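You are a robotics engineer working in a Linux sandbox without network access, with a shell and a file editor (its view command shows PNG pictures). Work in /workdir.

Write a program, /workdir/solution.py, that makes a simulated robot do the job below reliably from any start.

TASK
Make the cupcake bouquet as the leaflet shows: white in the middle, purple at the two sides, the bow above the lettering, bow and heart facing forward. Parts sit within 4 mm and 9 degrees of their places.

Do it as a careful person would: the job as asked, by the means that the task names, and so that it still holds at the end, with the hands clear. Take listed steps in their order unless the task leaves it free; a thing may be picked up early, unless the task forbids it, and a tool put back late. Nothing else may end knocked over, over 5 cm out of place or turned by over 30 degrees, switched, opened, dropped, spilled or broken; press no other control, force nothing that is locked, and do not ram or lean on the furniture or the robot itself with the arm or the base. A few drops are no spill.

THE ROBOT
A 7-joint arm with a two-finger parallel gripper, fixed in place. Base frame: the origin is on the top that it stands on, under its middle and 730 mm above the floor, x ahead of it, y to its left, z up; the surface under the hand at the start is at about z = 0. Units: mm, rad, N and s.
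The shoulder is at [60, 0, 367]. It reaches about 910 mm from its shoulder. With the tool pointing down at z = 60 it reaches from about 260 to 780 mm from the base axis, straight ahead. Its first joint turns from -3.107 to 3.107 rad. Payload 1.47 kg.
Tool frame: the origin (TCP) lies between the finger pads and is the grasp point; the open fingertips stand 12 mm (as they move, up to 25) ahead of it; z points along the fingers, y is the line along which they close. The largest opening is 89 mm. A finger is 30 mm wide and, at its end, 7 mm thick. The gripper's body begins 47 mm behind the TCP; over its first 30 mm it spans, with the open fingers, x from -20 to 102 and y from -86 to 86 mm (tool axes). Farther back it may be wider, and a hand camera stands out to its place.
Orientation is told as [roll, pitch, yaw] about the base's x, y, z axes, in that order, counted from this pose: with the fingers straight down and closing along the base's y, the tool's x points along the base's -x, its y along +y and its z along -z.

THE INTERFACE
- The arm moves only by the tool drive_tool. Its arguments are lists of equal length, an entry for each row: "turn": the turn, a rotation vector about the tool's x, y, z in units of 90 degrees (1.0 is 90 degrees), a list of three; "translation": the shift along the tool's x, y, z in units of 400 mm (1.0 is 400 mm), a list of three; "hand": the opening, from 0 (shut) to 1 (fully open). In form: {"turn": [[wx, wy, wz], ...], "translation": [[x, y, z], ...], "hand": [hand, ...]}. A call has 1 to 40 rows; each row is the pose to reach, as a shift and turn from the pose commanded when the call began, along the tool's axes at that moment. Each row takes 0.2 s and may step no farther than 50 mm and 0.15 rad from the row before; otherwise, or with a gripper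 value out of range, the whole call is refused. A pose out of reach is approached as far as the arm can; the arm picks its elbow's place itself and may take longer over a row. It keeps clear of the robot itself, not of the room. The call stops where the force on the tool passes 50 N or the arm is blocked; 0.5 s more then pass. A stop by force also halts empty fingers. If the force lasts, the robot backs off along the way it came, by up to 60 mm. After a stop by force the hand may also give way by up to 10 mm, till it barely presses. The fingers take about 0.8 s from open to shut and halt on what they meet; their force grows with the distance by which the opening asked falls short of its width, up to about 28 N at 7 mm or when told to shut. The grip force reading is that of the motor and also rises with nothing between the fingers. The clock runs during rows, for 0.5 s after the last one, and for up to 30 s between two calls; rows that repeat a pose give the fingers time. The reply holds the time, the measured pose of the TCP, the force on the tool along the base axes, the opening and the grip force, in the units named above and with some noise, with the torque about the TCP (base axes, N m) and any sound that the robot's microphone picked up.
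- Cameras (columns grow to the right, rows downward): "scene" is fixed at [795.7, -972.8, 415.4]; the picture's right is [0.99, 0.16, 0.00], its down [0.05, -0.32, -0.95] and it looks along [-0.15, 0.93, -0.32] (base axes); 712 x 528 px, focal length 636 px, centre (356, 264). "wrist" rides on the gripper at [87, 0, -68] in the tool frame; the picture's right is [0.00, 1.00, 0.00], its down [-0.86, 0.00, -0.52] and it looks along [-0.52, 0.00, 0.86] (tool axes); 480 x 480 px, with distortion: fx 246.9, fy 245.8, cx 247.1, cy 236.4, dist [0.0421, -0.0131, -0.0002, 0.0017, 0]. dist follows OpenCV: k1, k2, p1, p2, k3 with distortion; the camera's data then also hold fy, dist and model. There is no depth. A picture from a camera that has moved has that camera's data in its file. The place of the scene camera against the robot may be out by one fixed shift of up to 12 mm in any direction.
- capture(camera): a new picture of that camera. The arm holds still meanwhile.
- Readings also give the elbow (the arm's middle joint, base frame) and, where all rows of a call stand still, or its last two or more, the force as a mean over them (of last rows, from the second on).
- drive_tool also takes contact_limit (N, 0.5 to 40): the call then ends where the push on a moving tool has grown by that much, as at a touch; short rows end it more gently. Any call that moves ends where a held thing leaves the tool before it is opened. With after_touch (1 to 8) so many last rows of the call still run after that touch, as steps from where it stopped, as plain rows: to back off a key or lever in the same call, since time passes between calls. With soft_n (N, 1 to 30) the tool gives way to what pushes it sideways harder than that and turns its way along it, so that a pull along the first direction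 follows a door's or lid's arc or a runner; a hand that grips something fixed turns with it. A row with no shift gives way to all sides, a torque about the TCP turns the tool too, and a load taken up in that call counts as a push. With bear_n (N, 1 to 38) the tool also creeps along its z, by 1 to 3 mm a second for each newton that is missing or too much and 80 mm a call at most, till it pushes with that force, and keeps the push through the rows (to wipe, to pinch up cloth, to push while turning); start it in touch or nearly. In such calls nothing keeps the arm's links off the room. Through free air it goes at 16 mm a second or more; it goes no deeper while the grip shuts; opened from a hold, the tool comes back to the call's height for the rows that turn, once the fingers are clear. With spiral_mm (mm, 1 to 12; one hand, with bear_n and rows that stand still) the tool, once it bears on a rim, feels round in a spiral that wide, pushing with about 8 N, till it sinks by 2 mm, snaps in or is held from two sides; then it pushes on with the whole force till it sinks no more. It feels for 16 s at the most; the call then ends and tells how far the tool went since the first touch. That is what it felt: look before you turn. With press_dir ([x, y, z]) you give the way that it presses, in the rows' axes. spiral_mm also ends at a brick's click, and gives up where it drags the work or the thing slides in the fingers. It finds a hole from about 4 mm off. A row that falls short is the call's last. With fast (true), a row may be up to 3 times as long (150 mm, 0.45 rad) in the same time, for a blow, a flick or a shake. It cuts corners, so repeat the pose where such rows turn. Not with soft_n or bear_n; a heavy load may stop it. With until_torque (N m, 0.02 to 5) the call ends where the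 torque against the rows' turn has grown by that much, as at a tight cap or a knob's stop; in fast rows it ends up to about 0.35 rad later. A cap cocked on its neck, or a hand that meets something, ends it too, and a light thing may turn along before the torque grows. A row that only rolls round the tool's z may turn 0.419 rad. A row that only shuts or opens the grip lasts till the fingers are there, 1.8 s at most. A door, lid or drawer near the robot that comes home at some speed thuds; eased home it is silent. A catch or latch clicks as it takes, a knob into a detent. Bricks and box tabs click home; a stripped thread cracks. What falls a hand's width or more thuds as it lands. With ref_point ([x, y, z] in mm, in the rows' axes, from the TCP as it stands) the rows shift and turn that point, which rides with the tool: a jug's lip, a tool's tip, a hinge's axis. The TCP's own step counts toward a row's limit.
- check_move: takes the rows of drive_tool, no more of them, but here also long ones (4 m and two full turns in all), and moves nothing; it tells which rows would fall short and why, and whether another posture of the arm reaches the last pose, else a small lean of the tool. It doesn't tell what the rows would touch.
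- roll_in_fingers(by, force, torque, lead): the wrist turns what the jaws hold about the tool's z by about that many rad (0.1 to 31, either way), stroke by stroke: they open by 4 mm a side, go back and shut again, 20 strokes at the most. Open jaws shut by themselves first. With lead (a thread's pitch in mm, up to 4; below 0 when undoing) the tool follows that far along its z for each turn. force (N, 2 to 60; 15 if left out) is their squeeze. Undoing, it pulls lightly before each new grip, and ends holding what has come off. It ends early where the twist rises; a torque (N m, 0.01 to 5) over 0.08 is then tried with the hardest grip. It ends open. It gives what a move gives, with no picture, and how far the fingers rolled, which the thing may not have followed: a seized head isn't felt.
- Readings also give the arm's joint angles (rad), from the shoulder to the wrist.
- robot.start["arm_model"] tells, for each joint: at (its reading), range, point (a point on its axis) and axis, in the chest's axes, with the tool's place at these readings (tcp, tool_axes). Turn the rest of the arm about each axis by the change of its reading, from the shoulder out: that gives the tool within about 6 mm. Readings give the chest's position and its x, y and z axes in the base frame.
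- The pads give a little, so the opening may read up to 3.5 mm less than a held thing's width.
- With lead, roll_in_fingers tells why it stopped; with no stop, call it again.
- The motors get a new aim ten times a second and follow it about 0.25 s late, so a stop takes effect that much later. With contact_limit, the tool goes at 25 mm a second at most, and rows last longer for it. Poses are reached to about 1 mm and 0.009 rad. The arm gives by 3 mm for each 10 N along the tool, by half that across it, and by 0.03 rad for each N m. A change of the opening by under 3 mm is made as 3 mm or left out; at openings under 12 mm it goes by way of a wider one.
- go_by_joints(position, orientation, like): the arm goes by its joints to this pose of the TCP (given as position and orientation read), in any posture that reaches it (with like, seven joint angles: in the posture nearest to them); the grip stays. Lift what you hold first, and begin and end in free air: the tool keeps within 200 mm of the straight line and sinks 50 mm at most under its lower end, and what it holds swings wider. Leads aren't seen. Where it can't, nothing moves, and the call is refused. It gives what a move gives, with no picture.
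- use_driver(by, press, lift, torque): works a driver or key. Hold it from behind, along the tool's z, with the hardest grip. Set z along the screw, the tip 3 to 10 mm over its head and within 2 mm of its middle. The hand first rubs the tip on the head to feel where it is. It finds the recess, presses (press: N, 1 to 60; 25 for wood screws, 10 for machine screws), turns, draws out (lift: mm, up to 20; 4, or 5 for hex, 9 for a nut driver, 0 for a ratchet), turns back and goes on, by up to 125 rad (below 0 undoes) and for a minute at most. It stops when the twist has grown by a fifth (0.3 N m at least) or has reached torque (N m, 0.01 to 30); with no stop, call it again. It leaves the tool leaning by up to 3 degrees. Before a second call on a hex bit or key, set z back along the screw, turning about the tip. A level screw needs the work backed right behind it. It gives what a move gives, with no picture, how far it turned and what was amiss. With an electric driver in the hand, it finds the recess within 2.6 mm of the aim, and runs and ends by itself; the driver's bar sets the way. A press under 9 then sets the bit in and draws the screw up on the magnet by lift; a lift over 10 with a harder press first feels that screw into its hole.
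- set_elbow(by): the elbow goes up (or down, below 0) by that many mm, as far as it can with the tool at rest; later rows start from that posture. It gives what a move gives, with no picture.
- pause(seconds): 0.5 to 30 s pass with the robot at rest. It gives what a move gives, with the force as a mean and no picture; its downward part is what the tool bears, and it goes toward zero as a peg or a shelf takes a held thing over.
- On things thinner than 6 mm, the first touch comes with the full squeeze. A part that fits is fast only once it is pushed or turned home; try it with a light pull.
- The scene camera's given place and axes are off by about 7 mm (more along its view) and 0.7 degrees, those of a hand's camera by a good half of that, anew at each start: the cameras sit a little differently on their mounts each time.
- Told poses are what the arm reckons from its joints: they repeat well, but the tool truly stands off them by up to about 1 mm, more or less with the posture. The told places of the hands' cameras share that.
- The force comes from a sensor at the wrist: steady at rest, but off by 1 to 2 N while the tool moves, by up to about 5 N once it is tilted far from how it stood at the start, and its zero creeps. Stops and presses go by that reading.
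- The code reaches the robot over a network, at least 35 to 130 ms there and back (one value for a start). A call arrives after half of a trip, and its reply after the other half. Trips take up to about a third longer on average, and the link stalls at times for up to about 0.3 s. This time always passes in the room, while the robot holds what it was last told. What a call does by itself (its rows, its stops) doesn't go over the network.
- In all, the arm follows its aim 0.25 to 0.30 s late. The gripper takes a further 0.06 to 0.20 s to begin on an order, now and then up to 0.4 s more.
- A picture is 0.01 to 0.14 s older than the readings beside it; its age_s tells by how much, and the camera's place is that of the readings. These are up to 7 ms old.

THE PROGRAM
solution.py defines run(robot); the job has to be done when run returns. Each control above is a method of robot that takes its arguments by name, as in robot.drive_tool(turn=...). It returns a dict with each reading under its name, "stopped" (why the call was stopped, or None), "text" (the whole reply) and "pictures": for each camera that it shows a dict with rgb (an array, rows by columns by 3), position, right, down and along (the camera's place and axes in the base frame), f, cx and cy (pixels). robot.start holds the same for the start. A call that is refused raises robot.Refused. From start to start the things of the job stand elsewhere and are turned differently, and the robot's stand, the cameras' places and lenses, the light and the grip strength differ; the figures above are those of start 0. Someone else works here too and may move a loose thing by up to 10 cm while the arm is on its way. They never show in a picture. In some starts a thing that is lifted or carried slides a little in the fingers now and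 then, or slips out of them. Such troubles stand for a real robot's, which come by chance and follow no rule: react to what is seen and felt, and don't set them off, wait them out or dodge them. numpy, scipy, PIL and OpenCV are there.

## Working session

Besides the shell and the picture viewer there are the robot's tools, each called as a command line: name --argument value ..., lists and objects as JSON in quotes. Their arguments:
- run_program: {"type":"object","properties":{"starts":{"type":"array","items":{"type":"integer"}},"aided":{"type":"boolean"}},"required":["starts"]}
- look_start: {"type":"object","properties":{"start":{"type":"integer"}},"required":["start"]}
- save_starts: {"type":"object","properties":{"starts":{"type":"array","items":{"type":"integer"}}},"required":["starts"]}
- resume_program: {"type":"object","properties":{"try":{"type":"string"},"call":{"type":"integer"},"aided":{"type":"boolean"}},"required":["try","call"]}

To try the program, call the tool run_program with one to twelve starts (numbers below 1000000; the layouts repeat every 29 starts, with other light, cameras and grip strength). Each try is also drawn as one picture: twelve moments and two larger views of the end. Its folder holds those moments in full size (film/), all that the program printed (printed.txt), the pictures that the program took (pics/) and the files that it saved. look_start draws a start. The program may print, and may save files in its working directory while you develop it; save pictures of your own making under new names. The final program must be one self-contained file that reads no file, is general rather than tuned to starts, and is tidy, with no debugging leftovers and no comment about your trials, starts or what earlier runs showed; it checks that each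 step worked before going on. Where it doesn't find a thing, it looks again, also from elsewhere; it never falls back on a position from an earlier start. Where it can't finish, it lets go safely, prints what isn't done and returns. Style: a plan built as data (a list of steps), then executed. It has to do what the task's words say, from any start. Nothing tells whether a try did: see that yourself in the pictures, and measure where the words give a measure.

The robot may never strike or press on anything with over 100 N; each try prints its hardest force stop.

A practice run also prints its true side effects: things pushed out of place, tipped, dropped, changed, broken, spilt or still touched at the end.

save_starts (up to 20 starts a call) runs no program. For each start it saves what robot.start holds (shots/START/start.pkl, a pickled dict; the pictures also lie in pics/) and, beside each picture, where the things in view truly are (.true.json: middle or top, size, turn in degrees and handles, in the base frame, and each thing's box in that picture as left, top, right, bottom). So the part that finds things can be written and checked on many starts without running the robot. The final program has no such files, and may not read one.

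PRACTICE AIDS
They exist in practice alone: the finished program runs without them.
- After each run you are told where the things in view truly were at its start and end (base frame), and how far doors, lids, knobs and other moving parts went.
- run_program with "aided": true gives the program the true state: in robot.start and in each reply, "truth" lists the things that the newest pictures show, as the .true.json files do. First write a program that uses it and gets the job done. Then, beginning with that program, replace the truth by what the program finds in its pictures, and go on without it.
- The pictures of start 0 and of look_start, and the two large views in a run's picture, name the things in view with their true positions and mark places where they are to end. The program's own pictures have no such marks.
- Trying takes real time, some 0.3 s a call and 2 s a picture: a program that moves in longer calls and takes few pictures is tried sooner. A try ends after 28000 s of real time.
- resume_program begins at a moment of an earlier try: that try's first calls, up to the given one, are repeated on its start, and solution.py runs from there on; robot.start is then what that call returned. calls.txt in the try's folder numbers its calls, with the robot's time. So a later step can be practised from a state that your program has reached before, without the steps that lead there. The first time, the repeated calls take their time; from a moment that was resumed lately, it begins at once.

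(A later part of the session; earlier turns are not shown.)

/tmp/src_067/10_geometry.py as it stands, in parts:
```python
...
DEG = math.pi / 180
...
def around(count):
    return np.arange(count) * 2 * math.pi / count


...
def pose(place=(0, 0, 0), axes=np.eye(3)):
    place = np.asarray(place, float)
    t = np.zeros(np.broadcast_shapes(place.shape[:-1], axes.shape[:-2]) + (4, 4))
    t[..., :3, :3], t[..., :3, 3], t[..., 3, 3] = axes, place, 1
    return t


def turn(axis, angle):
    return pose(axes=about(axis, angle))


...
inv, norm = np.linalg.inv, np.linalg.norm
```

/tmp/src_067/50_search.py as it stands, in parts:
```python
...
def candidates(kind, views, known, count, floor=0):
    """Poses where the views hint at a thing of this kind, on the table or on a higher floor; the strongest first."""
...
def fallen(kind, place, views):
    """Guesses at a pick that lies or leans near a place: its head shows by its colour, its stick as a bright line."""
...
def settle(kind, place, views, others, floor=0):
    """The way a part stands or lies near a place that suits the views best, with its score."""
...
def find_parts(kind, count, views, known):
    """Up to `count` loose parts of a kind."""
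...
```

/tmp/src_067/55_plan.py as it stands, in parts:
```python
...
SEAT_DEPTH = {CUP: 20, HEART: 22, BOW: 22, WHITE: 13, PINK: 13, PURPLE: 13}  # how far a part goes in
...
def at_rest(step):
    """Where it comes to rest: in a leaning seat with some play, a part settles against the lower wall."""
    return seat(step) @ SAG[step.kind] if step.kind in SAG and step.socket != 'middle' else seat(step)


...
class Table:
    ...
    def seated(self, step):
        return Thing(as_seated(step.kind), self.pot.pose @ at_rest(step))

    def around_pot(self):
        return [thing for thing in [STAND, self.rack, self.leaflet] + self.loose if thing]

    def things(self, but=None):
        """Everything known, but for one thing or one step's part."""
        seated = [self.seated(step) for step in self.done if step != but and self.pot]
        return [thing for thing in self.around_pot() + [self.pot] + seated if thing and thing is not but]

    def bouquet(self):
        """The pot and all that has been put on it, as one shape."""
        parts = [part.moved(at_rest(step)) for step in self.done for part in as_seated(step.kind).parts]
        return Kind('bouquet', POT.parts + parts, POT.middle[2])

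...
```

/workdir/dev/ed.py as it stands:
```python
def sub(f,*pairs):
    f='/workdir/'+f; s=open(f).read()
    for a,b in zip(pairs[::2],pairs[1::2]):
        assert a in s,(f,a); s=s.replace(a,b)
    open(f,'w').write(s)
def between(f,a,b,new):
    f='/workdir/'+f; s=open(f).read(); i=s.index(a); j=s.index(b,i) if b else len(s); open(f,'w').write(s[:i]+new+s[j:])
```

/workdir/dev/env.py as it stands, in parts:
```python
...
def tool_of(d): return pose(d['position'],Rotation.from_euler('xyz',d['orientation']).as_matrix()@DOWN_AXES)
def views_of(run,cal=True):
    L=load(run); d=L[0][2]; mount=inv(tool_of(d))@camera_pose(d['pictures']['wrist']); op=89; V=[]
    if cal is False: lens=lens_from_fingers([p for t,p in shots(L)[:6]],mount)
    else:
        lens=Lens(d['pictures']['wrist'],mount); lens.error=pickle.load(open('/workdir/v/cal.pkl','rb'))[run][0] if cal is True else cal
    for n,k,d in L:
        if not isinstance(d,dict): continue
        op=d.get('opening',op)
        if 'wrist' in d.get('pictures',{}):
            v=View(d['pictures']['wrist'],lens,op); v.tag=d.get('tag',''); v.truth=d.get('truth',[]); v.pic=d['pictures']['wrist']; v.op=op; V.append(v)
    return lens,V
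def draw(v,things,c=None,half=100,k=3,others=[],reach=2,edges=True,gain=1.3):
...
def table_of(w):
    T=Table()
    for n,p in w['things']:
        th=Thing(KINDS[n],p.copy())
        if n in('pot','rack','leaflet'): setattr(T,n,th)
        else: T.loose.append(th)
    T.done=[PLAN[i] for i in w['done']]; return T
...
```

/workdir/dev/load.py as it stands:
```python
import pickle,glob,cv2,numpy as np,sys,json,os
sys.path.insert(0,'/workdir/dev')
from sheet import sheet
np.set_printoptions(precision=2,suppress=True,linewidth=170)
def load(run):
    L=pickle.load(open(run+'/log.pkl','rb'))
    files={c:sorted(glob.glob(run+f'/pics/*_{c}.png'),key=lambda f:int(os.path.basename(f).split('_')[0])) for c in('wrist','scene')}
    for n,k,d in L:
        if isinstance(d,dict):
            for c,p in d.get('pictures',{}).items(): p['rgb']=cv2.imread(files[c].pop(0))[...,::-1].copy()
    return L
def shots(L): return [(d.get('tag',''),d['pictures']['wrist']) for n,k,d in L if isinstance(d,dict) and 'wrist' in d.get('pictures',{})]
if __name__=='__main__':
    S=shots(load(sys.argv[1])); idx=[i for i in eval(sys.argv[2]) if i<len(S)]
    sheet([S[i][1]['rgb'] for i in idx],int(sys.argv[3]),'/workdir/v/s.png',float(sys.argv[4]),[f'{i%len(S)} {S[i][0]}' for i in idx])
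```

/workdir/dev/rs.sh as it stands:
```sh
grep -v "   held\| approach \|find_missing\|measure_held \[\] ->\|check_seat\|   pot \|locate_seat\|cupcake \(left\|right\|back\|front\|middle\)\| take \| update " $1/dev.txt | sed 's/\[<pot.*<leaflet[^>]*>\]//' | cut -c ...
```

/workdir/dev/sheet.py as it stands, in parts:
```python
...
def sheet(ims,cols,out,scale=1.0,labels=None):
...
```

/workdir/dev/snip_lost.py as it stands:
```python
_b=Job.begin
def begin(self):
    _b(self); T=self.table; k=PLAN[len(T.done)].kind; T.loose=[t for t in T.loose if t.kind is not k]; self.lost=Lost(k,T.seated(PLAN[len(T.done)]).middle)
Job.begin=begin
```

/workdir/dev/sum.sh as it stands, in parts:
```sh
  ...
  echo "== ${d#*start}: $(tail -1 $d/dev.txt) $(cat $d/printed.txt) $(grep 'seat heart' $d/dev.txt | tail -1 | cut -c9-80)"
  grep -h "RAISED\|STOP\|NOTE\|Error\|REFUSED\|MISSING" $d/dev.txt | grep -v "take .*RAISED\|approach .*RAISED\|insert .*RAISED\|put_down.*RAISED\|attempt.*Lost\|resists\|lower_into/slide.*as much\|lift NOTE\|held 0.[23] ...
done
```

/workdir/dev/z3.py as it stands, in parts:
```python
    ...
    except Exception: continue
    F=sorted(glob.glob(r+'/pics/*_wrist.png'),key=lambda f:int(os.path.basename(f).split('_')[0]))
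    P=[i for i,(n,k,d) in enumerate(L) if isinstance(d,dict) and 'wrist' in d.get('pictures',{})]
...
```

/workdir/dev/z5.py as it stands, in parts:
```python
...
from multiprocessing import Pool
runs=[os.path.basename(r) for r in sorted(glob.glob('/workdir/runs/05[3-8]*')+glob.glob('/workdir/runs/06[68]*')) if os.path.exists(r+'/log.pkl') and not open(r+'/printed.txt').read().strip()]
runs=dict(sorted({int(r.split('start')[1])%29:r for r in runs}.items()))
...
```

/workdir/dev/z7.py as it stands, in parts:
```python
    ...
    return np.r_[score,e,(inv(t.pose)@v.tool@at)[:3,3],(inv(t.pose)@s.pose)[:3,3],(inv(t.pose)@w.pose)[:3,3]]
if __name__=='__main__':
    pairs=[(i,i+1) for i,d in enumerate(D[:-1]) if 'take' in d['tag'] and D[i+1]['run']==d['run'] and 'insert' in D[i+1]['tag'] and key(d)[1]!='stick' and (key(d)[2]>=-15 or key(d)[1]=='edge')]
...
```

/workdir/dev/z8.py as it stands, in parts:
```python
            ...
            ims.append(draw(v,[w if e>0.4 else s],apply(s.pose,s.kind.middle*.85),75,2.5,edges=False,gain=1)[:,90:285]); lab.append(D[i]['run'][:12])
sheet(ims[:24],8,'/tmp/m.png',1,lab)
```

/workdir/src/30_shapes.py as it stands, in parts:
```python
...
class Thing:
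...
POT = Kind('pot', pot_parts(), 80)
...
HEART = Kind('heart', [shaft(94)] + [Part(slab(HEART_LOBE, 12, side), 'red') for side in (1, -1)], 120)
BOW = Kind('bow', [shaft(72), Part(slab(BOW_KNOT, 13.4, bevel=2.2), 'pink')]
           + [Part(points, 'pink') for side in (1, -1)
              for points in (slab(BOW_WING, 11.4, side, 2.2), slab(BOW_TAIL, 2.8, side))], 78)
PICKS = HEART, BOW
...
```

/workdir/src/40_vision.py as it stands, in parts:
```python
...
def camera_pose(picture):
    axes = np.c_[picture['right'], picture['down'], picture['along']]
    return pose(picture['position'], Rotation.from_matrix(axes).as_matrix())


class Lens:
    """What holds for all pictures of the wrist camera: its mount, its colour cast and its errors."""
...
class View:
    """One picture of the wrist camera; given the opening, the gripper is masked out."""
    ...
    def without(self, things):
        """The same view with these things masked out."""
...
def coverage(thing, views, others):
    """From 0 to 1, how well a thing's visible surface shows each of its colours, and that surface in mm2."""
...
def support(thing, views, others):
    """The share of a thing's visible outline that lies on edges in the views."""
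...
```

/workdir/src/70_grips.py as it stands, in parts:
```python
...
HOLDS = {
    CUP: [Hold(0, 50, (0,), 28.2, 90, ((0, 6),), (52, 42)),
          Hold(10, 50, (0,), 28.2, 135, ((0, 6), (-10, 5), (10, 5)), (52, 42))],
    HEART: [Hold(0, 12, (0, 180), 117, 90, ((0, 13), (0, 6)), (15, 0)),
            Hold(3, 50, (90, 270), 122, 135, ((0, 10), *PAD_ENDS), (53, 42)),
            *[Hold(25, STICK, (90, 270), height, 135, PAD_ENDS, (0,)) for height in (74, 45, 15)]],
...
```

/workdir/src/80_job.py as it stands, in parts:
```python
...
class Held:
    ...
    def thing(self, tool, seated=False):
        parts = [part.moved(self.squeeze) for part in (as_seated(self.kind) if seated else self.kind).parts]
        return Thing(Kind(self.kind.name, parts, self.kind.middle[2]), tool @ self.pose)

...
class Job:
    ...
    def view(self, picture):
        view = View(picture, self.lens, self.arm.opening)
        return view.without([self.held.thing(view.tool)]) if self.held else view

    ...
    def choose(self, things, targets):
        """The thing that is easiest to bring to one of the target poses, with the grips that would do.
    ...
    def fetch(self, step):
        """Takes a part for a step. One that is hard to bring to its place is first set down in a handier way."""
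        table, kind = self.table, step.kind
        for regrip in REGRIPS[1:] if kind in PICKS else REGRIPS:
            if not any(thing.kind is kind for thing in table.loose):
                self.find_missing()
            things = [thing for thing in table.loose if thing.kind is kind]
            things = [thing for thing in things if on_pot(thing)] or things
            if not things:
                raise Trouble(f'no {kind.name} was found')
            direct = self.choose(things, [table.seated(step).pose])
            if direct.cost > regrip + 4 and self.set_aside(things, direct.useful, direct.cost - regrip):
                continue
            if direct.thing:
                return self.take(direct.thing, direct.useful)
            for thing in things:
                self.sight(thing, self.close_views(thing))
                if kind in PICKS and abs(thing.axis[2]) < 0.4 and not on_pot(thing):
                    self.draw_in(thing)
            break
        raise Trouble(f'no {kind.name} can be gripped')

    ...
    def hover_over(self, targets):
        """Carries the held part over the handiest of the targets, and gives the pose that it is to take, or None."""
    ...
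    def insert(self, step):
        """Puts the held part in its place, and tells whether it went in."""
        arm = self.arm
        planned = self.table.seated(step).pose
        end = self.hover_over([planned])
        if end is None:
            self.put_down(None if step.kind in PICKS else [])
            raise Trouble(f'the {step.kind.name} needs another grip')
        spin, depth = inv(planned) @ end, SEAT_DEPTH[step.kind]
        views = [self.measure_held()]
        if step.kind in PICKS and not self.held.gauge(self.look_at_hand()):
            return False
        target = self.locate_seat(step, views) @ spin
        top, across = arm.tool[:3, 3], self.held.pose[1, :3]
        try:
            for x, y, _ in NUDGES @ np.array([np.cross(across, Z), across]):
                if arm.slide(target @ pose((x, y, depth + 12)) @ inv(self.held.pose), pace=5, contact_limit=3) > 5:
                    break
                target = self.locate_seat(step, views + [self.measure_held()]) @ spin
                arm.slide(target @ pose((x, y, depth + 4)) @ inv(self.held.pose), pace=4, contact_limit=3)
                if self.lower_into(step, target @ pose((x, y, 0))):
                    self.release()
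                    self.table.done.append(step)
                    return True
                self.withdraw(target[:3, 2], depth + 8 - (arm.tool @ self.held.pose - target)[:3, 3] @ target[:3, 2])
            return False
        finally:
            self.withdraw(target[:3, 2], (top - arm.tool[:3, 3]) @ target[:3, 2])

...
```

```bash
cd /workdir && python3 - <<'E'
import sys; sys.path.insert(0,'dev')
import ed
ed.sub('src/55_plan.py','''    def around_pot(self):''','''    def targets(self, step, thing):
        """The poses in which a thing may fill a step's place. A fallen pick no longer tells which face is its front."""
        spins = around(2 if thing.kind in PICKS and thing.tilt > 12 * DEG else 1)
        return self.seated(step).pose @ turn(2, spins)

    def around_pot(self):''')
ed.sub('src/80_job.py',"direct = self.choose(things, [table.seated(step).pose])","direct = self.choose(things, table.targets(step, things[0]))",
'''        planned = self.table.seated(step).pose
        end = self.hover_over([planned])
''','''        end = self.hover_over(self.table.targets(step, self.held.origin))
''',"spin, depth = inv(planned) @ end, SEAT_DEPTH[step.kind]","spin, depth = inv(self.table.seated(step).pose) @ end, SEAT_DEPTH[step.kind]")
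E
head -22 runs/070_start192/dev.txt | sed 's/\[<pot.*<leaflet[^>]*>\]//' | cut -c1-140; sed -n '1,136p;191,202p' src/50_search.py
```

```text
c2 p0 begin [] -> None (0.1s)
   on pot NOTE bow 0.3820301657077705 [-41.85 -76.22 133.6 ] [-0.52 -0.46  0.72]
c10 p3 update [[V V V] None] -> None (32.4s)
      <bow [ 273.5 -406.5  134.5] t44.3>  []
c10 p3 find_missing [[ 239.97 -452.94  137.81]] -> None (32.8s)
c16 p6 sight [<bow [ 273.3 -406.1  134.3] t43.3> [V V V]] -> 0.37 (4.9s)
   grip cost 9.2 w 55 open 71 lean -0 [-1.54  0.53  0.07  1.78  0.56  1.37 -0.56]
c19 p7 sight [<bow [ 273.3 -406.1  134.3] t43.3> [V V V V]] RAISED Lost('the bow is not where it was')
c19 p7 approach [<bow [ 273.3 -406.1  134.3] t43.3> <functools._lru_cache_wrapper object at 0x7fc437ecfab0>] RAISED Lost('the bow is not whe
c19 p7 take [<bow [ 273.3 -406.1  134.3] t43.3> <functools._lru_cache_wrapper object at 0x7fc437ecfab0>] RAISED Lost('the bow is not where i
c19 p7 attempt [bow@front] RAISED Lost('the bow is not where it was')
   on pot NOTE bow 0.10913507521905491 [-30.9  -66.92 162.49] [0.23 0.06 0.97]
c26 p10 update [[V V V] None] -> None (35.1s)
       MISSING ['bow']
   on pot NOTE bow 0.11984429471612382 [  2.36 -71.53 200.74] [-0.04  0.05  1.  ]
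c51 p22 update [[V V V V V V V V] None] -> None (31.6s)
       MISSING ['bow']
   on pot NOTE bow 0.07121851059624995 [ 25.28 -96.32 166.72] [-0.09 -0.02  1.  ]
c76 p34 update [[V V V V V V V V] None] -> None (33.5s)
       MISSING ['bow']
c76 p34 find_missing [[ 273.26 -406.09  134.29]] -> None (101.2s)
c101 p46 update [[V V V V V V V V] None] -> None (6.4s)


# ---------------------------------------------------------------- finding things on the table

CELL = 5.0
GRID = np.stack(np.meshgrid(np.arange(-500, 1060, CELL), np.arange(-1060, 860, CELL)), -1)

DRAWINGS = [(-132, 187, 1), (5, 192, 0.7), (138, 190, 0.6),  # x, y, darkness
            (-134, 48, 0.35), (3, 57, 1), (138, 72, 1)]
Pattern = namedtuple('Pattern', 'colour size places')
FOIL_CASE, FALLEN_CASE = (Pattern('golden', 60, [(0, 0, z)]) for z in (12, 26))
PATTERNS = {  # the patches of colour by which each kind shows up from above
    POT: [Pattern('leaf', 150, [(0, 0, 85)])],
    LEAFLET: [Pattern('leaf', 70, [apply(SHEET, (x, y, 0)) for x, y, darkness in DRAWINGS if darkness > 0.65])],
    RACK: [Pattern('wood', 110, [(x, y, 8) for x in (-135, -45, 45, 135) for y in (-35, 35)])],
    HEART: [Pattern('red', 35, [(0, 0, z)]) for z in (128, 10)],
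    BOW: [Pattern('pink', 35, [(0, 0, z)]) for z in (88, 10)],
    PINK: [Pattern('pink', 50, [(0, 0, 36)]), FOIL_CASE, FALLEN_CASE],
    PURPLE: [Pattern('purple', 50, [(0, 0, 36)]), FOIL_CASE, FALLEN_CASE],
    WHITE: [FOIL_CASE, Pattern('white', 50, [(0, 0, 42)]), FALLEN_CASE],
    CUP: [Pattern('leaf', 50, [(0, 0, 28)])]}

RESTS = {  # the ways a part may stand or lie, the usual ones first: tilt in degrees, height of its middle
    CUP: [(0, 33), (45, 27), (90, 27), (135, 25), (180, 9)],
    HEART: [(0, 128), (90, 8), (180, 15)],
    BOW: [(0, 86), (90, 8), (180, 13)],
    **{kind: [(0, 30), (76, 24), (108, 24), (180, 20), (150, 21)] for kind in CUPCAKES}}
FLOORS = {CUP: (0, 10), HEART: (8, 8), BOW: (8, 8), **{kind: (0, 4) for kind in CUPCAKES}}  # on table, tray or rack

LOOSE = np.array([8, 8, 8, 0.25, 0.25, 0.25])
UPRIGHT = np.array([3, 3, 2, 0.004, 0.004, 0.05])
FLAT = np.array([15, 15, 0.5, 0.002, 0.002, 0.2])
SURE, LIKELY, FAINT = 0.6, 0.35, 0.24  # scores of evidence
ENOUGH = {kind: 0.48 if kind in CUPCAKES else SURE for kind in RESTS}  # the score that ends a search


def consensus(views, colour, height):
    """For each cell of the grid, the share of the views that show the colour at this height."""
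    coarse = cv2.resize(GRID, None, fx=0.25, fy=0.25, interpolation=cv2.INTER_AREA)
    points = np.dstack([coarse, np.full(coarse.shape[:2], height)])
    total, count = np.zeros((2,) + GRID.shape[:2], np.float32)
    for view in views:
        pixels = cv2.resize(view.project(points), GRID.shape[1::-1])
        seen = sample(view.free, pixels, smooth=False) > 0
        if seen.any():
            total[seen] += likeness(sample(view.rgb, pixels)[seen], colour)
            count += seen
    return total / np.maximum(count, 2)


def candidates(kind, views, known, count, floor=0):
    """Poses where the views hint at a thing of this kind, on the table or on a higher floor; the strongest first."""
    for colour, size, places in PATTERNS[kind]:
        under = POT if floor else None if colour == 'golden' else RACK
        rest = [view.without([thing for thing in known if thing.kind is not under]) for view in views]
        disc = cv2.getStructuringElement(cv2.MORPH_ELLIPSE, (2 * round(size / CELL) + 1,) * 2)
        patches = {}
        for z in {round(place[2], -1) for place in places}:
            smooth = cv2.GaussianBlur(consensus(rest, colour, floor + z), (0, 0), size / CELL / 4)
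            patches[z] = cv2.morphologyEx(smooth, cv2.MORPH_TOPHAT, disc)
        best, yaws = np.zeros((2,) + GRID.shape[:2], np.float32)
        for yaw in around(72 if len(places) > 1 else 1):
            shifts = -np.round(np.array(places) @ about(2, yaw).T / CELL).astype(int)
            score = np.mean([np.roll(patches[round(p[2], -1)], s[:2], (1, 0)) for p, s in zip(places, shifts)], 0)
            yaws[score > best] = yaw
            best = np.maximum(best, score)
        peaks = (best == cv2.dilate(best, np.ones((7, 7)))) & (best > 0.02) & (norm(GRID - SHOULDER[:2], axis=2) < 1000)
        for i in np.argsort(-best[peaks])[:count]:
            yield pose(np.r_[GRID[peaks][i], 0], about(2, yaws[peaks][i]))


def best_fit(starts, views, others, spread, reach, frame=None):
    fits = [fit(start, views, others, spread, reach, frame) for start in starts]
    return max(((thing, evidence(thing, views, others)) for thing in fits), key=lambda pair: pair[1])


def lowest(thing):
    return min(apply(thing.pose, part.points)[:, 2].min() for part in thing.kind.parts)


def resting(kind, middle, yaw, tilt, along=0):
    return Thing(kind, pose(middle, about(2, yaw) @ about(0, tilt * DEG)) @ pose(along * Z - kind.middle))


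def fallen(kind, place, views):
    """Guesses at a pick that lies or leans near a place: its head shows by its colour, its stick as a bright line."""
    def shown(images, blur, points):
        return sum(np.sqrt(sample(cv2.GaussianBlur(image * view.free, (0, 0), blur), view.project(points)))
                   for image, view in zip(images, views))

    colours = [likeness(view.rgb, kind.parts[1].colour) for view in views]
    lines = [cv2.morphologyEx(view.rgb.min(2), cv2.MORPH_TOPHAT, np.ones((13, 13))) for view in views]
    spots = place + block(range(-40, 41, 4), range(-40, 41, 4), range(0, 130, 4))
    head = spots[shown(colours, 8, spots).argmax()]
    axes = (about(2, around(120))[:, None] @ about(0, np.arange(20, 130, 3) * DEG) @ Z).reshape(-1, 3)
    sticks = head - axes[:, None] * np.linspace(28, kind.middle[2], 12)[:, None]
    flat = pose(head, axes_along(axes[shown(lines, 1.5, sticks).sum(1).argmax()], Z))
    return [Thing(kind, flat @ turn(2, roll) @ pose(-kind.middle)) for roll in around(12)[:6]]


def settle(kind, place, views, others, floor=0):
    """The way a part stands or lies near a place that suits the views best, with its score."""
    def shifted(thing, by):
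        return [Thing(kind, pose(shift) @ thing.pose) for shift in [0 * Z, *lathe((by, 0), sides=6)]]

    def best_coloured(things, count, least):
        colours = np.array([coverage(thing, seeing, others)[0] for thing in things])
        return [things[i] for i in np.argsort(-colours)[:count] if colours[i] > least]

    best = None, 0
    for tilt, height in RESTS[kind]:
        middle = np.r_[place[:2], floor + height]
        seeing = sorted((view for view in views if view.shows(middle)), key=lambda view: norm(view.eye - middle))[:4]
        if not seeing:
            continue
        if kind in PICKS and tilt == 90:
            starts = fallen(kind, middle, seeing)
        elif kind in PICKS:
            starts = [resting(kind, middle, yaw, tilt) for yaw in around(16)[:8]]
        elif tilt % 180:  # the patch of colour that led here may be either end of the part
            turned = [[resting(kind, middle, yaw, tilt, along) for along in (0, 14, -9)] for yaw in around(12)]
            starts = [start for guesses in turned for rough in best_coloured(guesses, 1, 0.2)
                      for start in best_coloured(shifted(rough, 7), 1, 0)]
        else:
            starts = shifted(resting(kind, middle, 0, tilt), 10)
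        for start in best_coloured(starts, 6 if tilt else 4, 0.25):
            if best[1] < SURE + (0.15 if tilt else 0):
                thing = fit(start, seeing, others, LOOSE, 10)
                odd = np.interp(thing.tilt / DEG, (10, 30, 80, 130), (0, 0.03, 0.03, 0.15))
                score = evidence(thing, seeing, others) - odd
                if -6 < lowest(thing) - floor < 30 and score > best[1]:
                    best = thing, score
        if best[1] > ENOUGH[kind]:
            break
    return best

def find_parts(kind, count, views, known):
    """Up to `count` loose parts of a kind."""
    sure, likely = [], []
    for at in candidates(kind, views, known, count + 5) if count else ():
        if len(sure) < count and all(norm((at[:3, 3] - thing.middle)[:2]) > 25 for thing in sure):
            thing, score = settle(kind, at[:3, 3], views, known + sure)
            if score > LIKELY and all(norm(thing.middle - other.middle) > 25 for other in sure):
                sure.append(thing) if score > ENOUGH[kind] else likely.append((score, thing))
    for _, thing in sorted(likely, key=lambda pair: -pair[0]):
        if len(sure) < count and all(norm(thing.middle - other.middle) > 25 for other in sure):
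            sure.append(thing)
    return sure
```

```bash
cd /workdir/dev && cat > z9.py <<'E'
from env import *
run='/workdir/runs/070_start192'
L=pickle.load(open(run+'/log.pkl','rb'))
F=sorted(glob.glob(run+'/pics/*_wrist.png'),key=lambda f:int(os.path.basename(f).split('_')[0]))
P=[i for i,(n,k,d) in enumerate(L) if isinstance(d,dict) and 'wrist' in d.get('pictures',{}) and i>0]
F=F[len(F)-len(P):]; mount=inv(tool_of(L[1][2]))@camera_pose(L[2][2]['pictures']['wrist'])
def get(i,op=89):
    d=L[i][2]; p=dict(d['pictures']['wrist'],rgb=cv2.imread(F[P.index(i)])[...,::-1].copy()); lens=Lens(p,mount); lens.error=d['world']['error']; lens.cast=d['world']['cast']
    v=View(p,lens,op); v.pic=p; v.world=d['world']; return v
if __name__=='__main__':
  ims=[]
  for a,b in((3,10),(20,26),(27,51),(52,76),(77,101)):
    V=[get(i) for i in P if a<=i<=b]; T=table_of(V[0].world); T.loose=[]; kn=T.things(); true=np.array([260.6,-490.3,7])
    t0=time.time(); C=[at[:2,3] for at in candidates(BOW,V,kn,6)]
    print(a,len(V),[int(norm(c-true[:2])) for c in C],end=' ')
    t,s=settle(BOW,true,V,kn); print('settle',t and t.middle,round(s,2),'found',[x.middle for x in find_parts(BOW,1,V,kn)],round(time.time()-t0))
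    if len(V)==3: ims+=[draw(v,[t] if t else [],true,70,2.7,kn,edges=False,gain=1) for v in V]
  sheet(ims,3,'/tmp/m.png',1,['']*6)
E
python3 z9.py
```

```text
3 3 [19, 21, 10] settle [ 262.44 -493.36   10.85] 0.09 found [] 24
20 3 [27, 19, 16] settle [ 261.64 -491.29    8.84] 0.16 found [] 19
27 12 [11, 177, 142, 5] settle None 0 found [] 20
52 12 [11, 185, 15, 10] settle [ 260.21 -490.53   85.02] 0.03 found [] 26
77 12 [11, 61, 122, 10] settle [ 261.72 -492.31    9.5 ] 0.48 found [array([ 261.71, -492.28,    9.58])] 26
```

View /tmp/m.png

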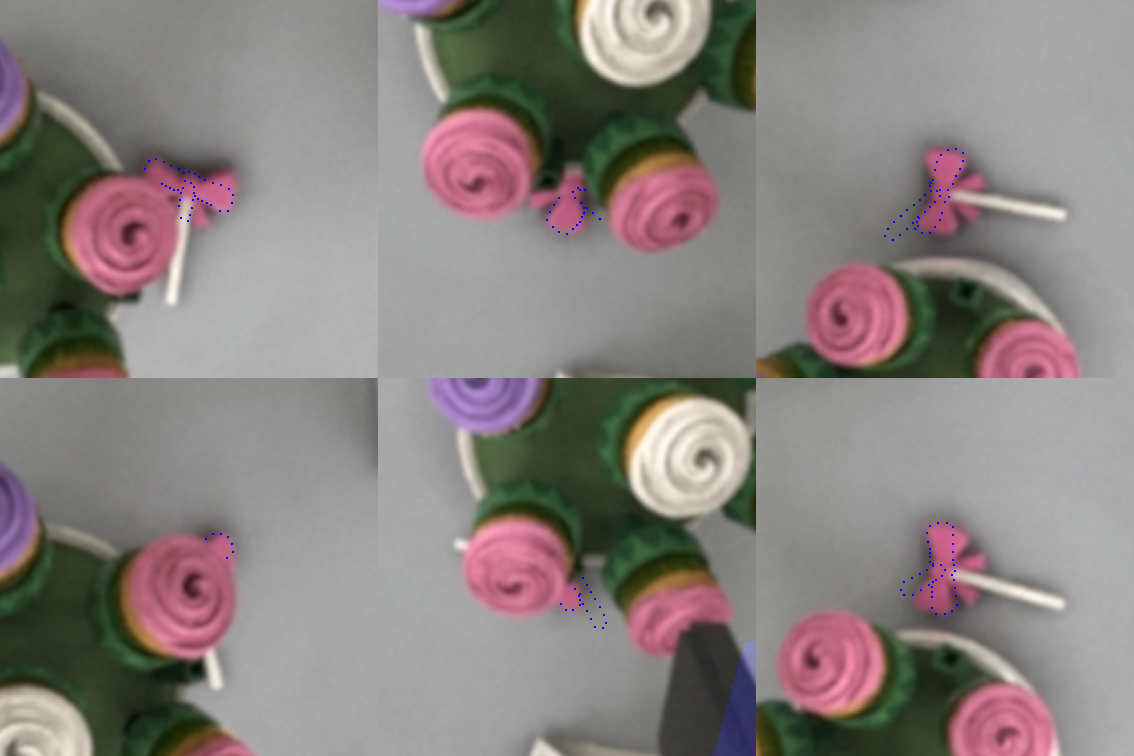

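```bash
cd /workdir && python3 - <<'E'
import sys; sys.path.insert(0,'dev')
import ed
ed.sub('src/50_search.py',"""            starts = fallen(kind, middle, seeing)
""","""            hiding = [other for other in others if other.kind in HOLDS or other.kind is POT and not floor]
            starts = fallen(kind, middle, [view.without(hiding) for view in seeing])
""")
E
cd dev; python3 z9.py
```

```text
3 3 [19, 21, 10] settle [ 262.05 -491.83   10.4 ] 0.68 found [array([ 261.97, -491.87,   11.  ])] 6
20 3 [27, 19, 16] settle [ 257.71 -488.94   24.05] 0.67 found [array([ 257.3 , -488.25,   25.44])] 6
27 12 [11, 177, 142, 5] settle None 0 found [] 23
52 12 [11, 185, 15, 10] settle [ 258.67 -492.27   16.95] 0.36 found [array([ 261.06, -492.1 ,   11.26])] 32
77 12 [11, 61, 122, 10] settle [ 261.69 -492.35    9.91] 0.47 found [array([ 261.64, -492.29,    9.9 ])] 28
```

```bash
cd /workdir && sed -i 's/if other.kind in HOLDS or other.kind is POT/if other.kind in RESTS or other.kind is POT/' src/50_search.py && python3 dev/mkr.py 068_start196 14 "{}" dev/snip_lost.py
```

```text
448
```

resume_program --try "067_start196" --call 474

```text
start 196: the program ran to its end; ended at 1242 s after 318 calls; force stops 0; side effects: none; picture: runs/071_start196/film.png
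truly, at the start (base frame, mm): bouquet pot middle [299.0, 33.0, 59.0], turned 49.0 degrees; green stem cup middle [530.0, 322.0, 19.0], turned 125.0 degrees; green stem cup middle [446.0, 275.0, 19.0], turned -161.0 degrees; green stem cup middle [598.0, 166.0, 29.0], turned -135.0 degrees; green stem cup middle [496.0, 169.0, 29.0], turned -135.0 degrees; green stem cup middle [446.0, 119.0, 29.0], turned -135.0 degrees; green stem cup middle [568.0, -128.0, 19.0], turned -24.0 degrees; green stem cup middle [548.0, 117.0, 29.0], turned -135.0 degrees; white rose cupcake middle [150.0, -155.0, 28.0], turned 137.0 degrees; purple rose cupcake middle [271.0, -399.0, 24.0], turned -48.0 degrees; pink rose cupcake middle [198.0, -104.0, 28.0], turned -129.0 degrees; purple rose cupcake middle [394.0, -193.0, 24.0], turned 149.0 degrees; pink rose cupcake middle [102.0, -206.0, 28.0], turned 12.0 degrees; pink rose cupcake middle [296.0, -297.0, 24.0], turned 53.0 degrees; pink bow pick middle [647.0, 216.0, 55.0], turned -135.0 degrees; red heart pick middle [700.0, 269.0, 76.0], turned -135.0 degrees
truly, at the end (base frame, mm): bouquet pot middle [299.0, 33.0, 59.0], turned 49.0 degrees; green stem cup middle [340.0, 86.0, 99.0], turned 116.0 degrees; green stem cup middle [232.0, 48.0, 99.0], turned 164.0 degrees; green stem cup middle [297.0, 35.0, 117.0], turned -11.0 degrees; green stem cup middle [254.0, -15.0, 99.0], turned -118.0 degrees; green stem cup middle [275.0, 98.0, 99.0], turned 172.0 degrees; green stem cup middle [319.0, -27.0, 99.0], turned 32.0 degrees; green stem cup middle [362.0, 23.0, 99.0], turned -118.0 degrees; white rose cupcake middle [299.0, 36.0, 145.0], turned -176.0 degrees; purple rose cupcake middle [349.0, 97.0, 124.0], turned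 42.0 degrees; pink rose cupcake middle [375.0, 21.0, 124.0], turned -58.0 degrees; pink rose cupcake middle [219.0, 50.0, 124.0], turned 95.0 degrees; purple rose cupcake middle [245.0, -25.0, 124.0], turned 137.0 degrees; pink rose cupcake middle [323.0, -40.0, 124.0], turned 111.0 degrees; pink rose cupcake middle [270.0, 111.0, 124.0], turned 126.0 degrees; pink bow pick middle [648.0, 216.0, 55.0], turned -135.0 degrees
Stopped because the hand did not get to the heart. Not done: heart (back), bow (front).
```

```bash
cd /workdir; d=$(ls -d runs/071* | tail -1); dev/rs.sh $d 140 | sed 's/execute.attempt.//; s/the force on the tool changed.*/TOUCH/' | head -60
```

```text
c2 p0 begin [] -> None (0.1s)
      <bow [647.4 216.7  86.9] t0.3> <heart [544.2 157.2  18.6] t99.6>  []
c14 p6 sight [<heart [545.2 156.8  16.2] t99.5> [V V V]] -> 0.79 (0.2s)
   grip cost 70.4 w 5.6 open 21.6 lean 90 [-0.41  0.54  0.75  2.13 -0.49  0.84 -2.75]
c18 p7 sight [<heart [545.1 156.8  16.3] t99.4> [V V V V]] -> 0.81 (0.2s)
c21 p8 sight [<heart [545.1 156.7  16. ] t99.6> [V V V V V]] -> 0.81 (0.2s)
   lift NOTE [10.   17.32 42.  ]
26 STOP fetch/set_aside/take/take/withdraw/slide stopped in row 4: the held thing left the tool; the commanded pose is now t
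c27 p9 measure_held [] RAISED Lost('the heart is not where it was')
c27 p9 attempt [heart@back] RAISED Lost('the heart is not where it was')
      <bow [647.4 216.7  86.9] t0.3> <heart [536.4 161.9  16.2] t88.8>  []
c42 p15 sight [<heart [536.3 161.4  13.9] t89.7> [V V V]] -> 0.77 (0.2s)
   grip cost 100.8 w 5.6 open 13.6 lean -90 [ 0.55  0.34 -0.21  2.36  0.21  0.45 -0.1 ]
c45 p16 sight [<heart [536.  161.6  14.2] t89.5> [V V V V]] -> 0.77 (0.3s)
c48 p17 sight [<heart [535.9 161.6  14.3] t89.4> [V V V V V]] -> 0.79 (0.3s)
   lift NOTE [-20.   0.  42.]
c62 p19 put_down [[T[500.7 -49.3   8. ] T[415.8 -84.4   8. ] T[ 380.7 -169.3    8. ] T[ 415.8 -254.1    8. ] T[ 500.7 -289.3    8. ] T[ 585.
c68 p22 sight [<heart [ 501.4 -169.3    5.6] t90.1> [V V V]] -> 0.85 (0.2s)
   grip cost 22.1 w 50 open 66 lean 60 [-0.59  0.66 -0.02  1.86  0.52  1.01 -2.55]
c71 p23 sight [<heart [ 501.4 -169.3    5.6] t90.1> [V V V V]] -> 0.84 (0.2s)
c74 p24 sight [<heart [ 501.4 -169.2    5.5] t90.2> [V V V V V]] -> 0.83 (0.2s)
   gauge 0.59 0.91 [ 0.76  0.31 -0.59] [ 0.19  0.89 -0.59] 
c98 p28 insert [heart@back] RAISED Lost('the pot is not where it was')
c98 p28 attempt [heart@back] RAISED Lost('the pot is not where it was')
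c109 p31 inspect_pot [] -> [V V V] (1.0s)
   gauge 0.45 0.00 [18.1   2.37  1.25] [ 0.3   1.61 -0.08] NOTE
c114 p33 insert [heart@back] -> False (0.2s)
   gauge 0.48 0.12 [ 2.01 -1.23 -0.96] [ 0.12 -1.79 -0.97] NOTE
c123 p34 gauge_pick [] -> None (0.2s)
c123 p34 attempt [heart@back] RAISED Trouble('the heart did not go in')
   gauge 0.60 0.90 [-0.21 -1.15  0.32] [0.32 0.4  0.3 ] 
c133 p37 insert [heart@back] RAISED Lost('the pot is not where it was')
c133 p37 attempt [heart@back] RAISED Lost('the pot is not where it was')
c144 p40 inspect_pot [] -> [V V V] (1.1s)
   gauge 0.59 0.93 [ 18.45 -19.35   4.21] [0.58 0.28 1.24] NOTE
153 STOP insert/lower_into/slide stopped in row 15: TOUCH
   tug 11.505670622626033 False NOTE
162 STOP insert/lower_into/slide stopped in row 15: TOUCH
   tug 11.309573271018671 False NOTE
171 STOP insert/lower_into/slide stopped in row 15: TOUCH
174 STOP insert/lower_into/resists/slide stopped in row 19: TOUCH
   tug 9.15361670607885 True 
c178 p48 insert [heart@back] -> True (0.9s)
   seat heart back 1 score 0.00 tilt 0.0 0.0 [-0.  0. -0.] NOTE
c187 p52 inspect_pot [] -> [V V V] (1.1s)
   seat heart back 3 score 0.00 tilt 2.8 2.8 [ 0.65 -0.49 -0.01] NOTE
c187 p52 attempt [heart@back] RAISED Lost('the heart is not where it was')
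   on pot NOTE heart 0.0023702583687067345 [ -1.16  64.22 193.51] [ 0.06 -0.11  0.99]
      <bow [647.4 216.7  86.9] t0.3> MISSING ['heart']
      <bow [647.4 216.7  86.9] t0.3> <heart [200.3 135.2  24.8] t79.1>  []
c226 p70 sight [<heart [199.6 135.6  24.2] t79.7> [V V V]] -> 0.72 (0.2s)
c226 p70 attempt [heart@back] RAISED Trouble('the heart cannot be gripped')
c235 p73 sight [<heart [199.6 135.5  23.8] t79.7> [V V V]] -> 0.74 (0.2s)
c242 p73 attempt [heart@back] RAISED Lost('the heart is not where it was')
   on pot NOTE heart 0.0018998994280006452 [  1.08  65.45 192.03] [-0.09 -0.13  0.99]
      <bow [647.4 216.7  86.9] t0.3> MISSING ['heart']
   on pot NOTE heart 0.0002629223770016839 [ -0.49  64.6  195.04] [-0.07 -0.06  1.  ]
      <bow [647.4 216.7  86.9] t0.3> MISSING ['heart']
      <bow [647.4 216.7  86.9] t0.3> <heart [224.7 130.   11.9] t156.1>  []
c308 p103 sight [<heart [222.4 127.4   5.8] t89.7> [V V V]] -> 0.74 (2.8s)
```

```bash
cd /workdir && grep -n "   pot \|locate_seat" runs/071_start196/dev.txt | cut -c1-130; dev/rs.sh runs/071_start196 150 | tail -12 | sed 's/execute.attempt.//; s/the force on the tool changed.*/TOUCH/'; cd dev; cat > z10.py <<'E'
import sys; src=open('z9.py').read().split("if __name__")[0].replace('070_start192',sys.argv[1]); exec(src)
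ims=[];lab=[]
for n in eval(sys.argv[2]):
    i=P[n]; op=[d['opening'] for nm,k,d in L[:i] if isinstance(d,dict) and 'opening' in d][-1]; v=get(i,op); T=table_of(v.world); w=L[P[n+1]][2]['world']
    th=[T.pot]+([Thing(KINDS[w['held'][0]],v.tool@w['held'][1])] if w['held'] else T.loose)
    ims.append(draw(v,th,None,240,1.0,edges=False,gain=1.2)[20:400,50:430]); lab.append(f'p{n} c{i} {op}')
sheet(ims,4,'/tmp/m.png',1,lab)
E
python3 z10.py 071_start196 "[25,27,28,33,34,42,44,48]"
```

```text
42:   pot 0.31 [0. 0. 0. 0. 0. 0.]
43:c95 p27 locate_seat [heart@back [V]] -> T[246.8  79.5  75.3] (0.1s)
46:   pot 0.27 [0. 0. 0. 0. 0. 0.]
47:c97 p28 locate_seat [heart@back [V V]] RAISED Lost('the pot is not where it was')
61:   pot 0.31 [ 0.  0.  0.  0. -0.  0.]
62:c130 p36 locate_seat [heart@back [V]] -> T[245.8  79.   75.5] (0.1s)
65:   pot 0.29 [ 0.  0.  0.  0. -0.  0.]
66:c132 p37 locate_seat [heart@back [V V]] RAISED Lost('the pot is not where it was')
73:   pot 0.26 [ 0.  0. -0. -0. -0. -0.]
74:c149 p42 locate_seat [heart@back [V]] -> T[245.8  79.1  76. ] (0.1s)
77:   pot 0.3 [ 0.  0. -0. -0. -0. -0.]
78:c151 p43 locate_seat [heart@back [V V]] -> T[245.8  79.1  76. ] (0.1s)
85:   pot 0.28 [ 0.  0. -0. -0. -0. -0.]
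86:c160 p45 locate_seat [heart@back [V V]] -> T[245.8  79.1  76. ] (0.1s)
93:   pot 0.28 [ 0.  0. -0. -0. -0. -0.]
94:c169 p47 locate_seat [heart@back [V V]] -> T[245.8  79.1  76. ] (0.1s)
c235 p73 sight [<heart [199.6 135.5  23.8] t79.7> [V V V]] -> 0.74 (0.2s)
c242 p73 attempt [heart@back] RAISED Lost('the heart is not where it was')
   on pot NOTE heart 0.0018998994280006452 [  1.08  65.45 192.03] [-0.09 -0.13  0.99]
      <bow [647.4 216.7  86.9] t0.3> MISSING ['heart']
   on pot NOTE heart 0.0002629223770016839 [ -0.49  64.6  195.04] [-0.07 -0.06  1.  ]
      <bow [647.4 216.7  86.9] t0.3> MISSING ['heart']
      <bow [647.4 216.7  86.9] t0.3> <heart [224.7 130.   11.9] t156.1>  []
c308 p103 sight [<heart [222.4 127.4   5.8] t89.7> [V V V]] -> 0.74 (2.8s)
   grip cost 20.9 w 50 open 66 lean 30 [ 1.87  0.85 -0.62  2.17  0.08  1.25  2.62]
c312 p104 sight [<heart [222.4 127.5   5.9] t89.7> [V V V V]] -> 0.80 (0.3s)
c316 p104 attempt [heart@back] RAISED Trouble('the hand did not get to the heart')
real 815 cpu 153 calls 319 pics 105
```

View /tmp/m.png

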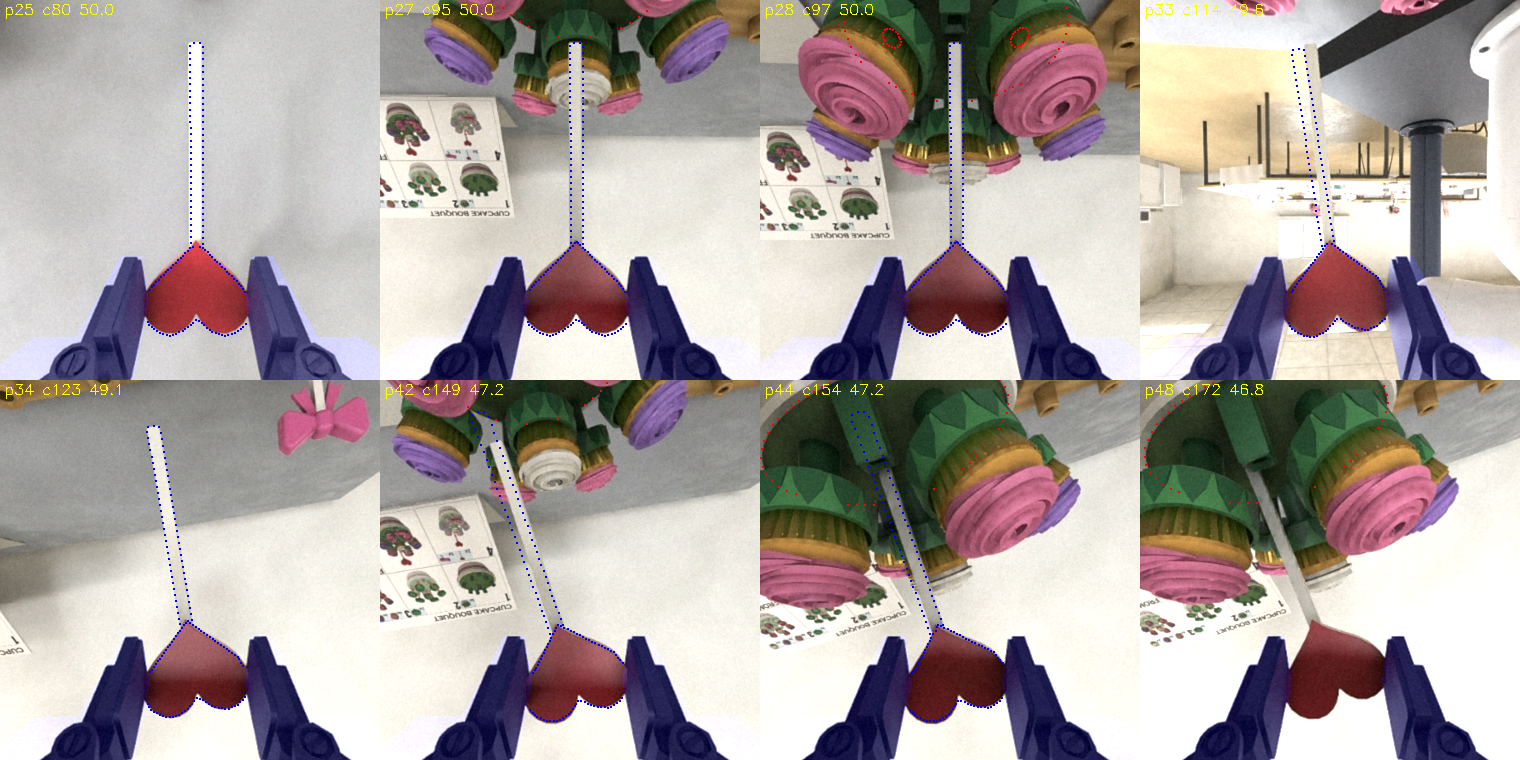

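```bash
cd /workdir/dev && cat > z11.py <<'E'
import sys; src=open('z9.py').read().split("if __name__")[0].replace('070_start192','071_start196'); exec(src)
def G(n):
    i=P[n]; return get(i,[d['opening'] for nm,k,d in L[:i] if isinstance(d,dict) and 'opening' in d][-1])
for n in (26,28,37,43):
    v=G(n); T=table_of(v.world); v=v.without([Thing(HEART,v.tool@v.world['held'][1])])
    for sh in ((0,0,0),(15,0,0),(0,30,0),(-40,40,0),(40,-40,0)):
        at=pose(sh)@T.pot.pose; seated=[Thing(s.kind,at@at_rest(s)) for s in T.done]
        b=Thing(POT,at),[v],T.around_pot()+seated; w=Thing(T.bouquet(),at),[v],T.around_pot()
        if n in(26,28) or not any(sh): print(n,sh,'bare',np.round(coverage(*b),2),round(support(*b),2),'whole',np.round(coverage(*w),2),round(support(*w),2))
V=[G(n) for n in (74,75,76)]; T=table_of(V[0].world); kn=T.things(); true=np.array([222.4,127.4,6])
print([int(norm(at[:2,3]-true[:2])) for at in candidates(HEART,V,kn,6)]); t,s=settle(HEART,true,V,kn); print(t and t.middle,s)
print([ (i,L[i][2].get('stopped'),np.round(L[i][2].get('position',0)),L[i][2].get('force')) for i in range(313,316)])
E
python3 z11.py; python3 z10.py 071_start196 "[53,54,55,72,74,75,76,103]"
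```

```text
26 (0, 0, 0) bare [   0.93 3560.61] 0.4 whole [    0.88 24012.47] 0.35
26 (15, 0, 0) bare [   0.59 3672.53] 0.0 whole [    0.52 26342.14] 0.06
26 (0, 30, 0) bare [   0.52 1562.58] 0.0 whole [    0.25 21056.29] 0.03
26 (-40, 40, 0) bare [ 0.2  49.98] 0.0 whole [    0.05 14667.25] 0.02
26 (40, -40, 0) bare [   0.45 3270.35] 0.39 whole [    0.14 31690.68] 0.03
28 (0, 0, 0) bare [   0.91 4089.33] 0.03 whole [    0.87 33266.35] 0.31
28 (15, 0, 0) bare [   0.44 6679.9 ] 0.0 whole [    0.5  32352.53] 0.04
28 (0, 30, 0) bare [   0.35 3404.22] 0.0 whole [    0.25 33550.3 ] 0.03
28 (-40, 40, 0) bare [   0.45 3932.67] 0.0 whole [    0.21 28448.84] 0.04
28 (40, -40, 0) bare [   0.52 4934.01] 0.01 whole [    0.35 23218.03] 0.05
37 (0, 0, 0) bare [   0.94 4795.88] 0.13 whole [    0.89 33673.36] 0.33
43 (0, 0, 0) bare [   0.9  3386.78] 0.03 whole [    0.89 32525.  ] 0.34
[81, 46, 3]
[222.44 129.49  12.31] 0.12800893737266375
[(313, None, array([220., 179.,  50.]), [-0.5, -1.1, -1.9]), (314, None, array([220., 174.,  47.]), [-0.3, -0.8, -2.1]), (315, None, array([220., 174.,  47.]), [-0.1, -1.0, -2.1])]
```

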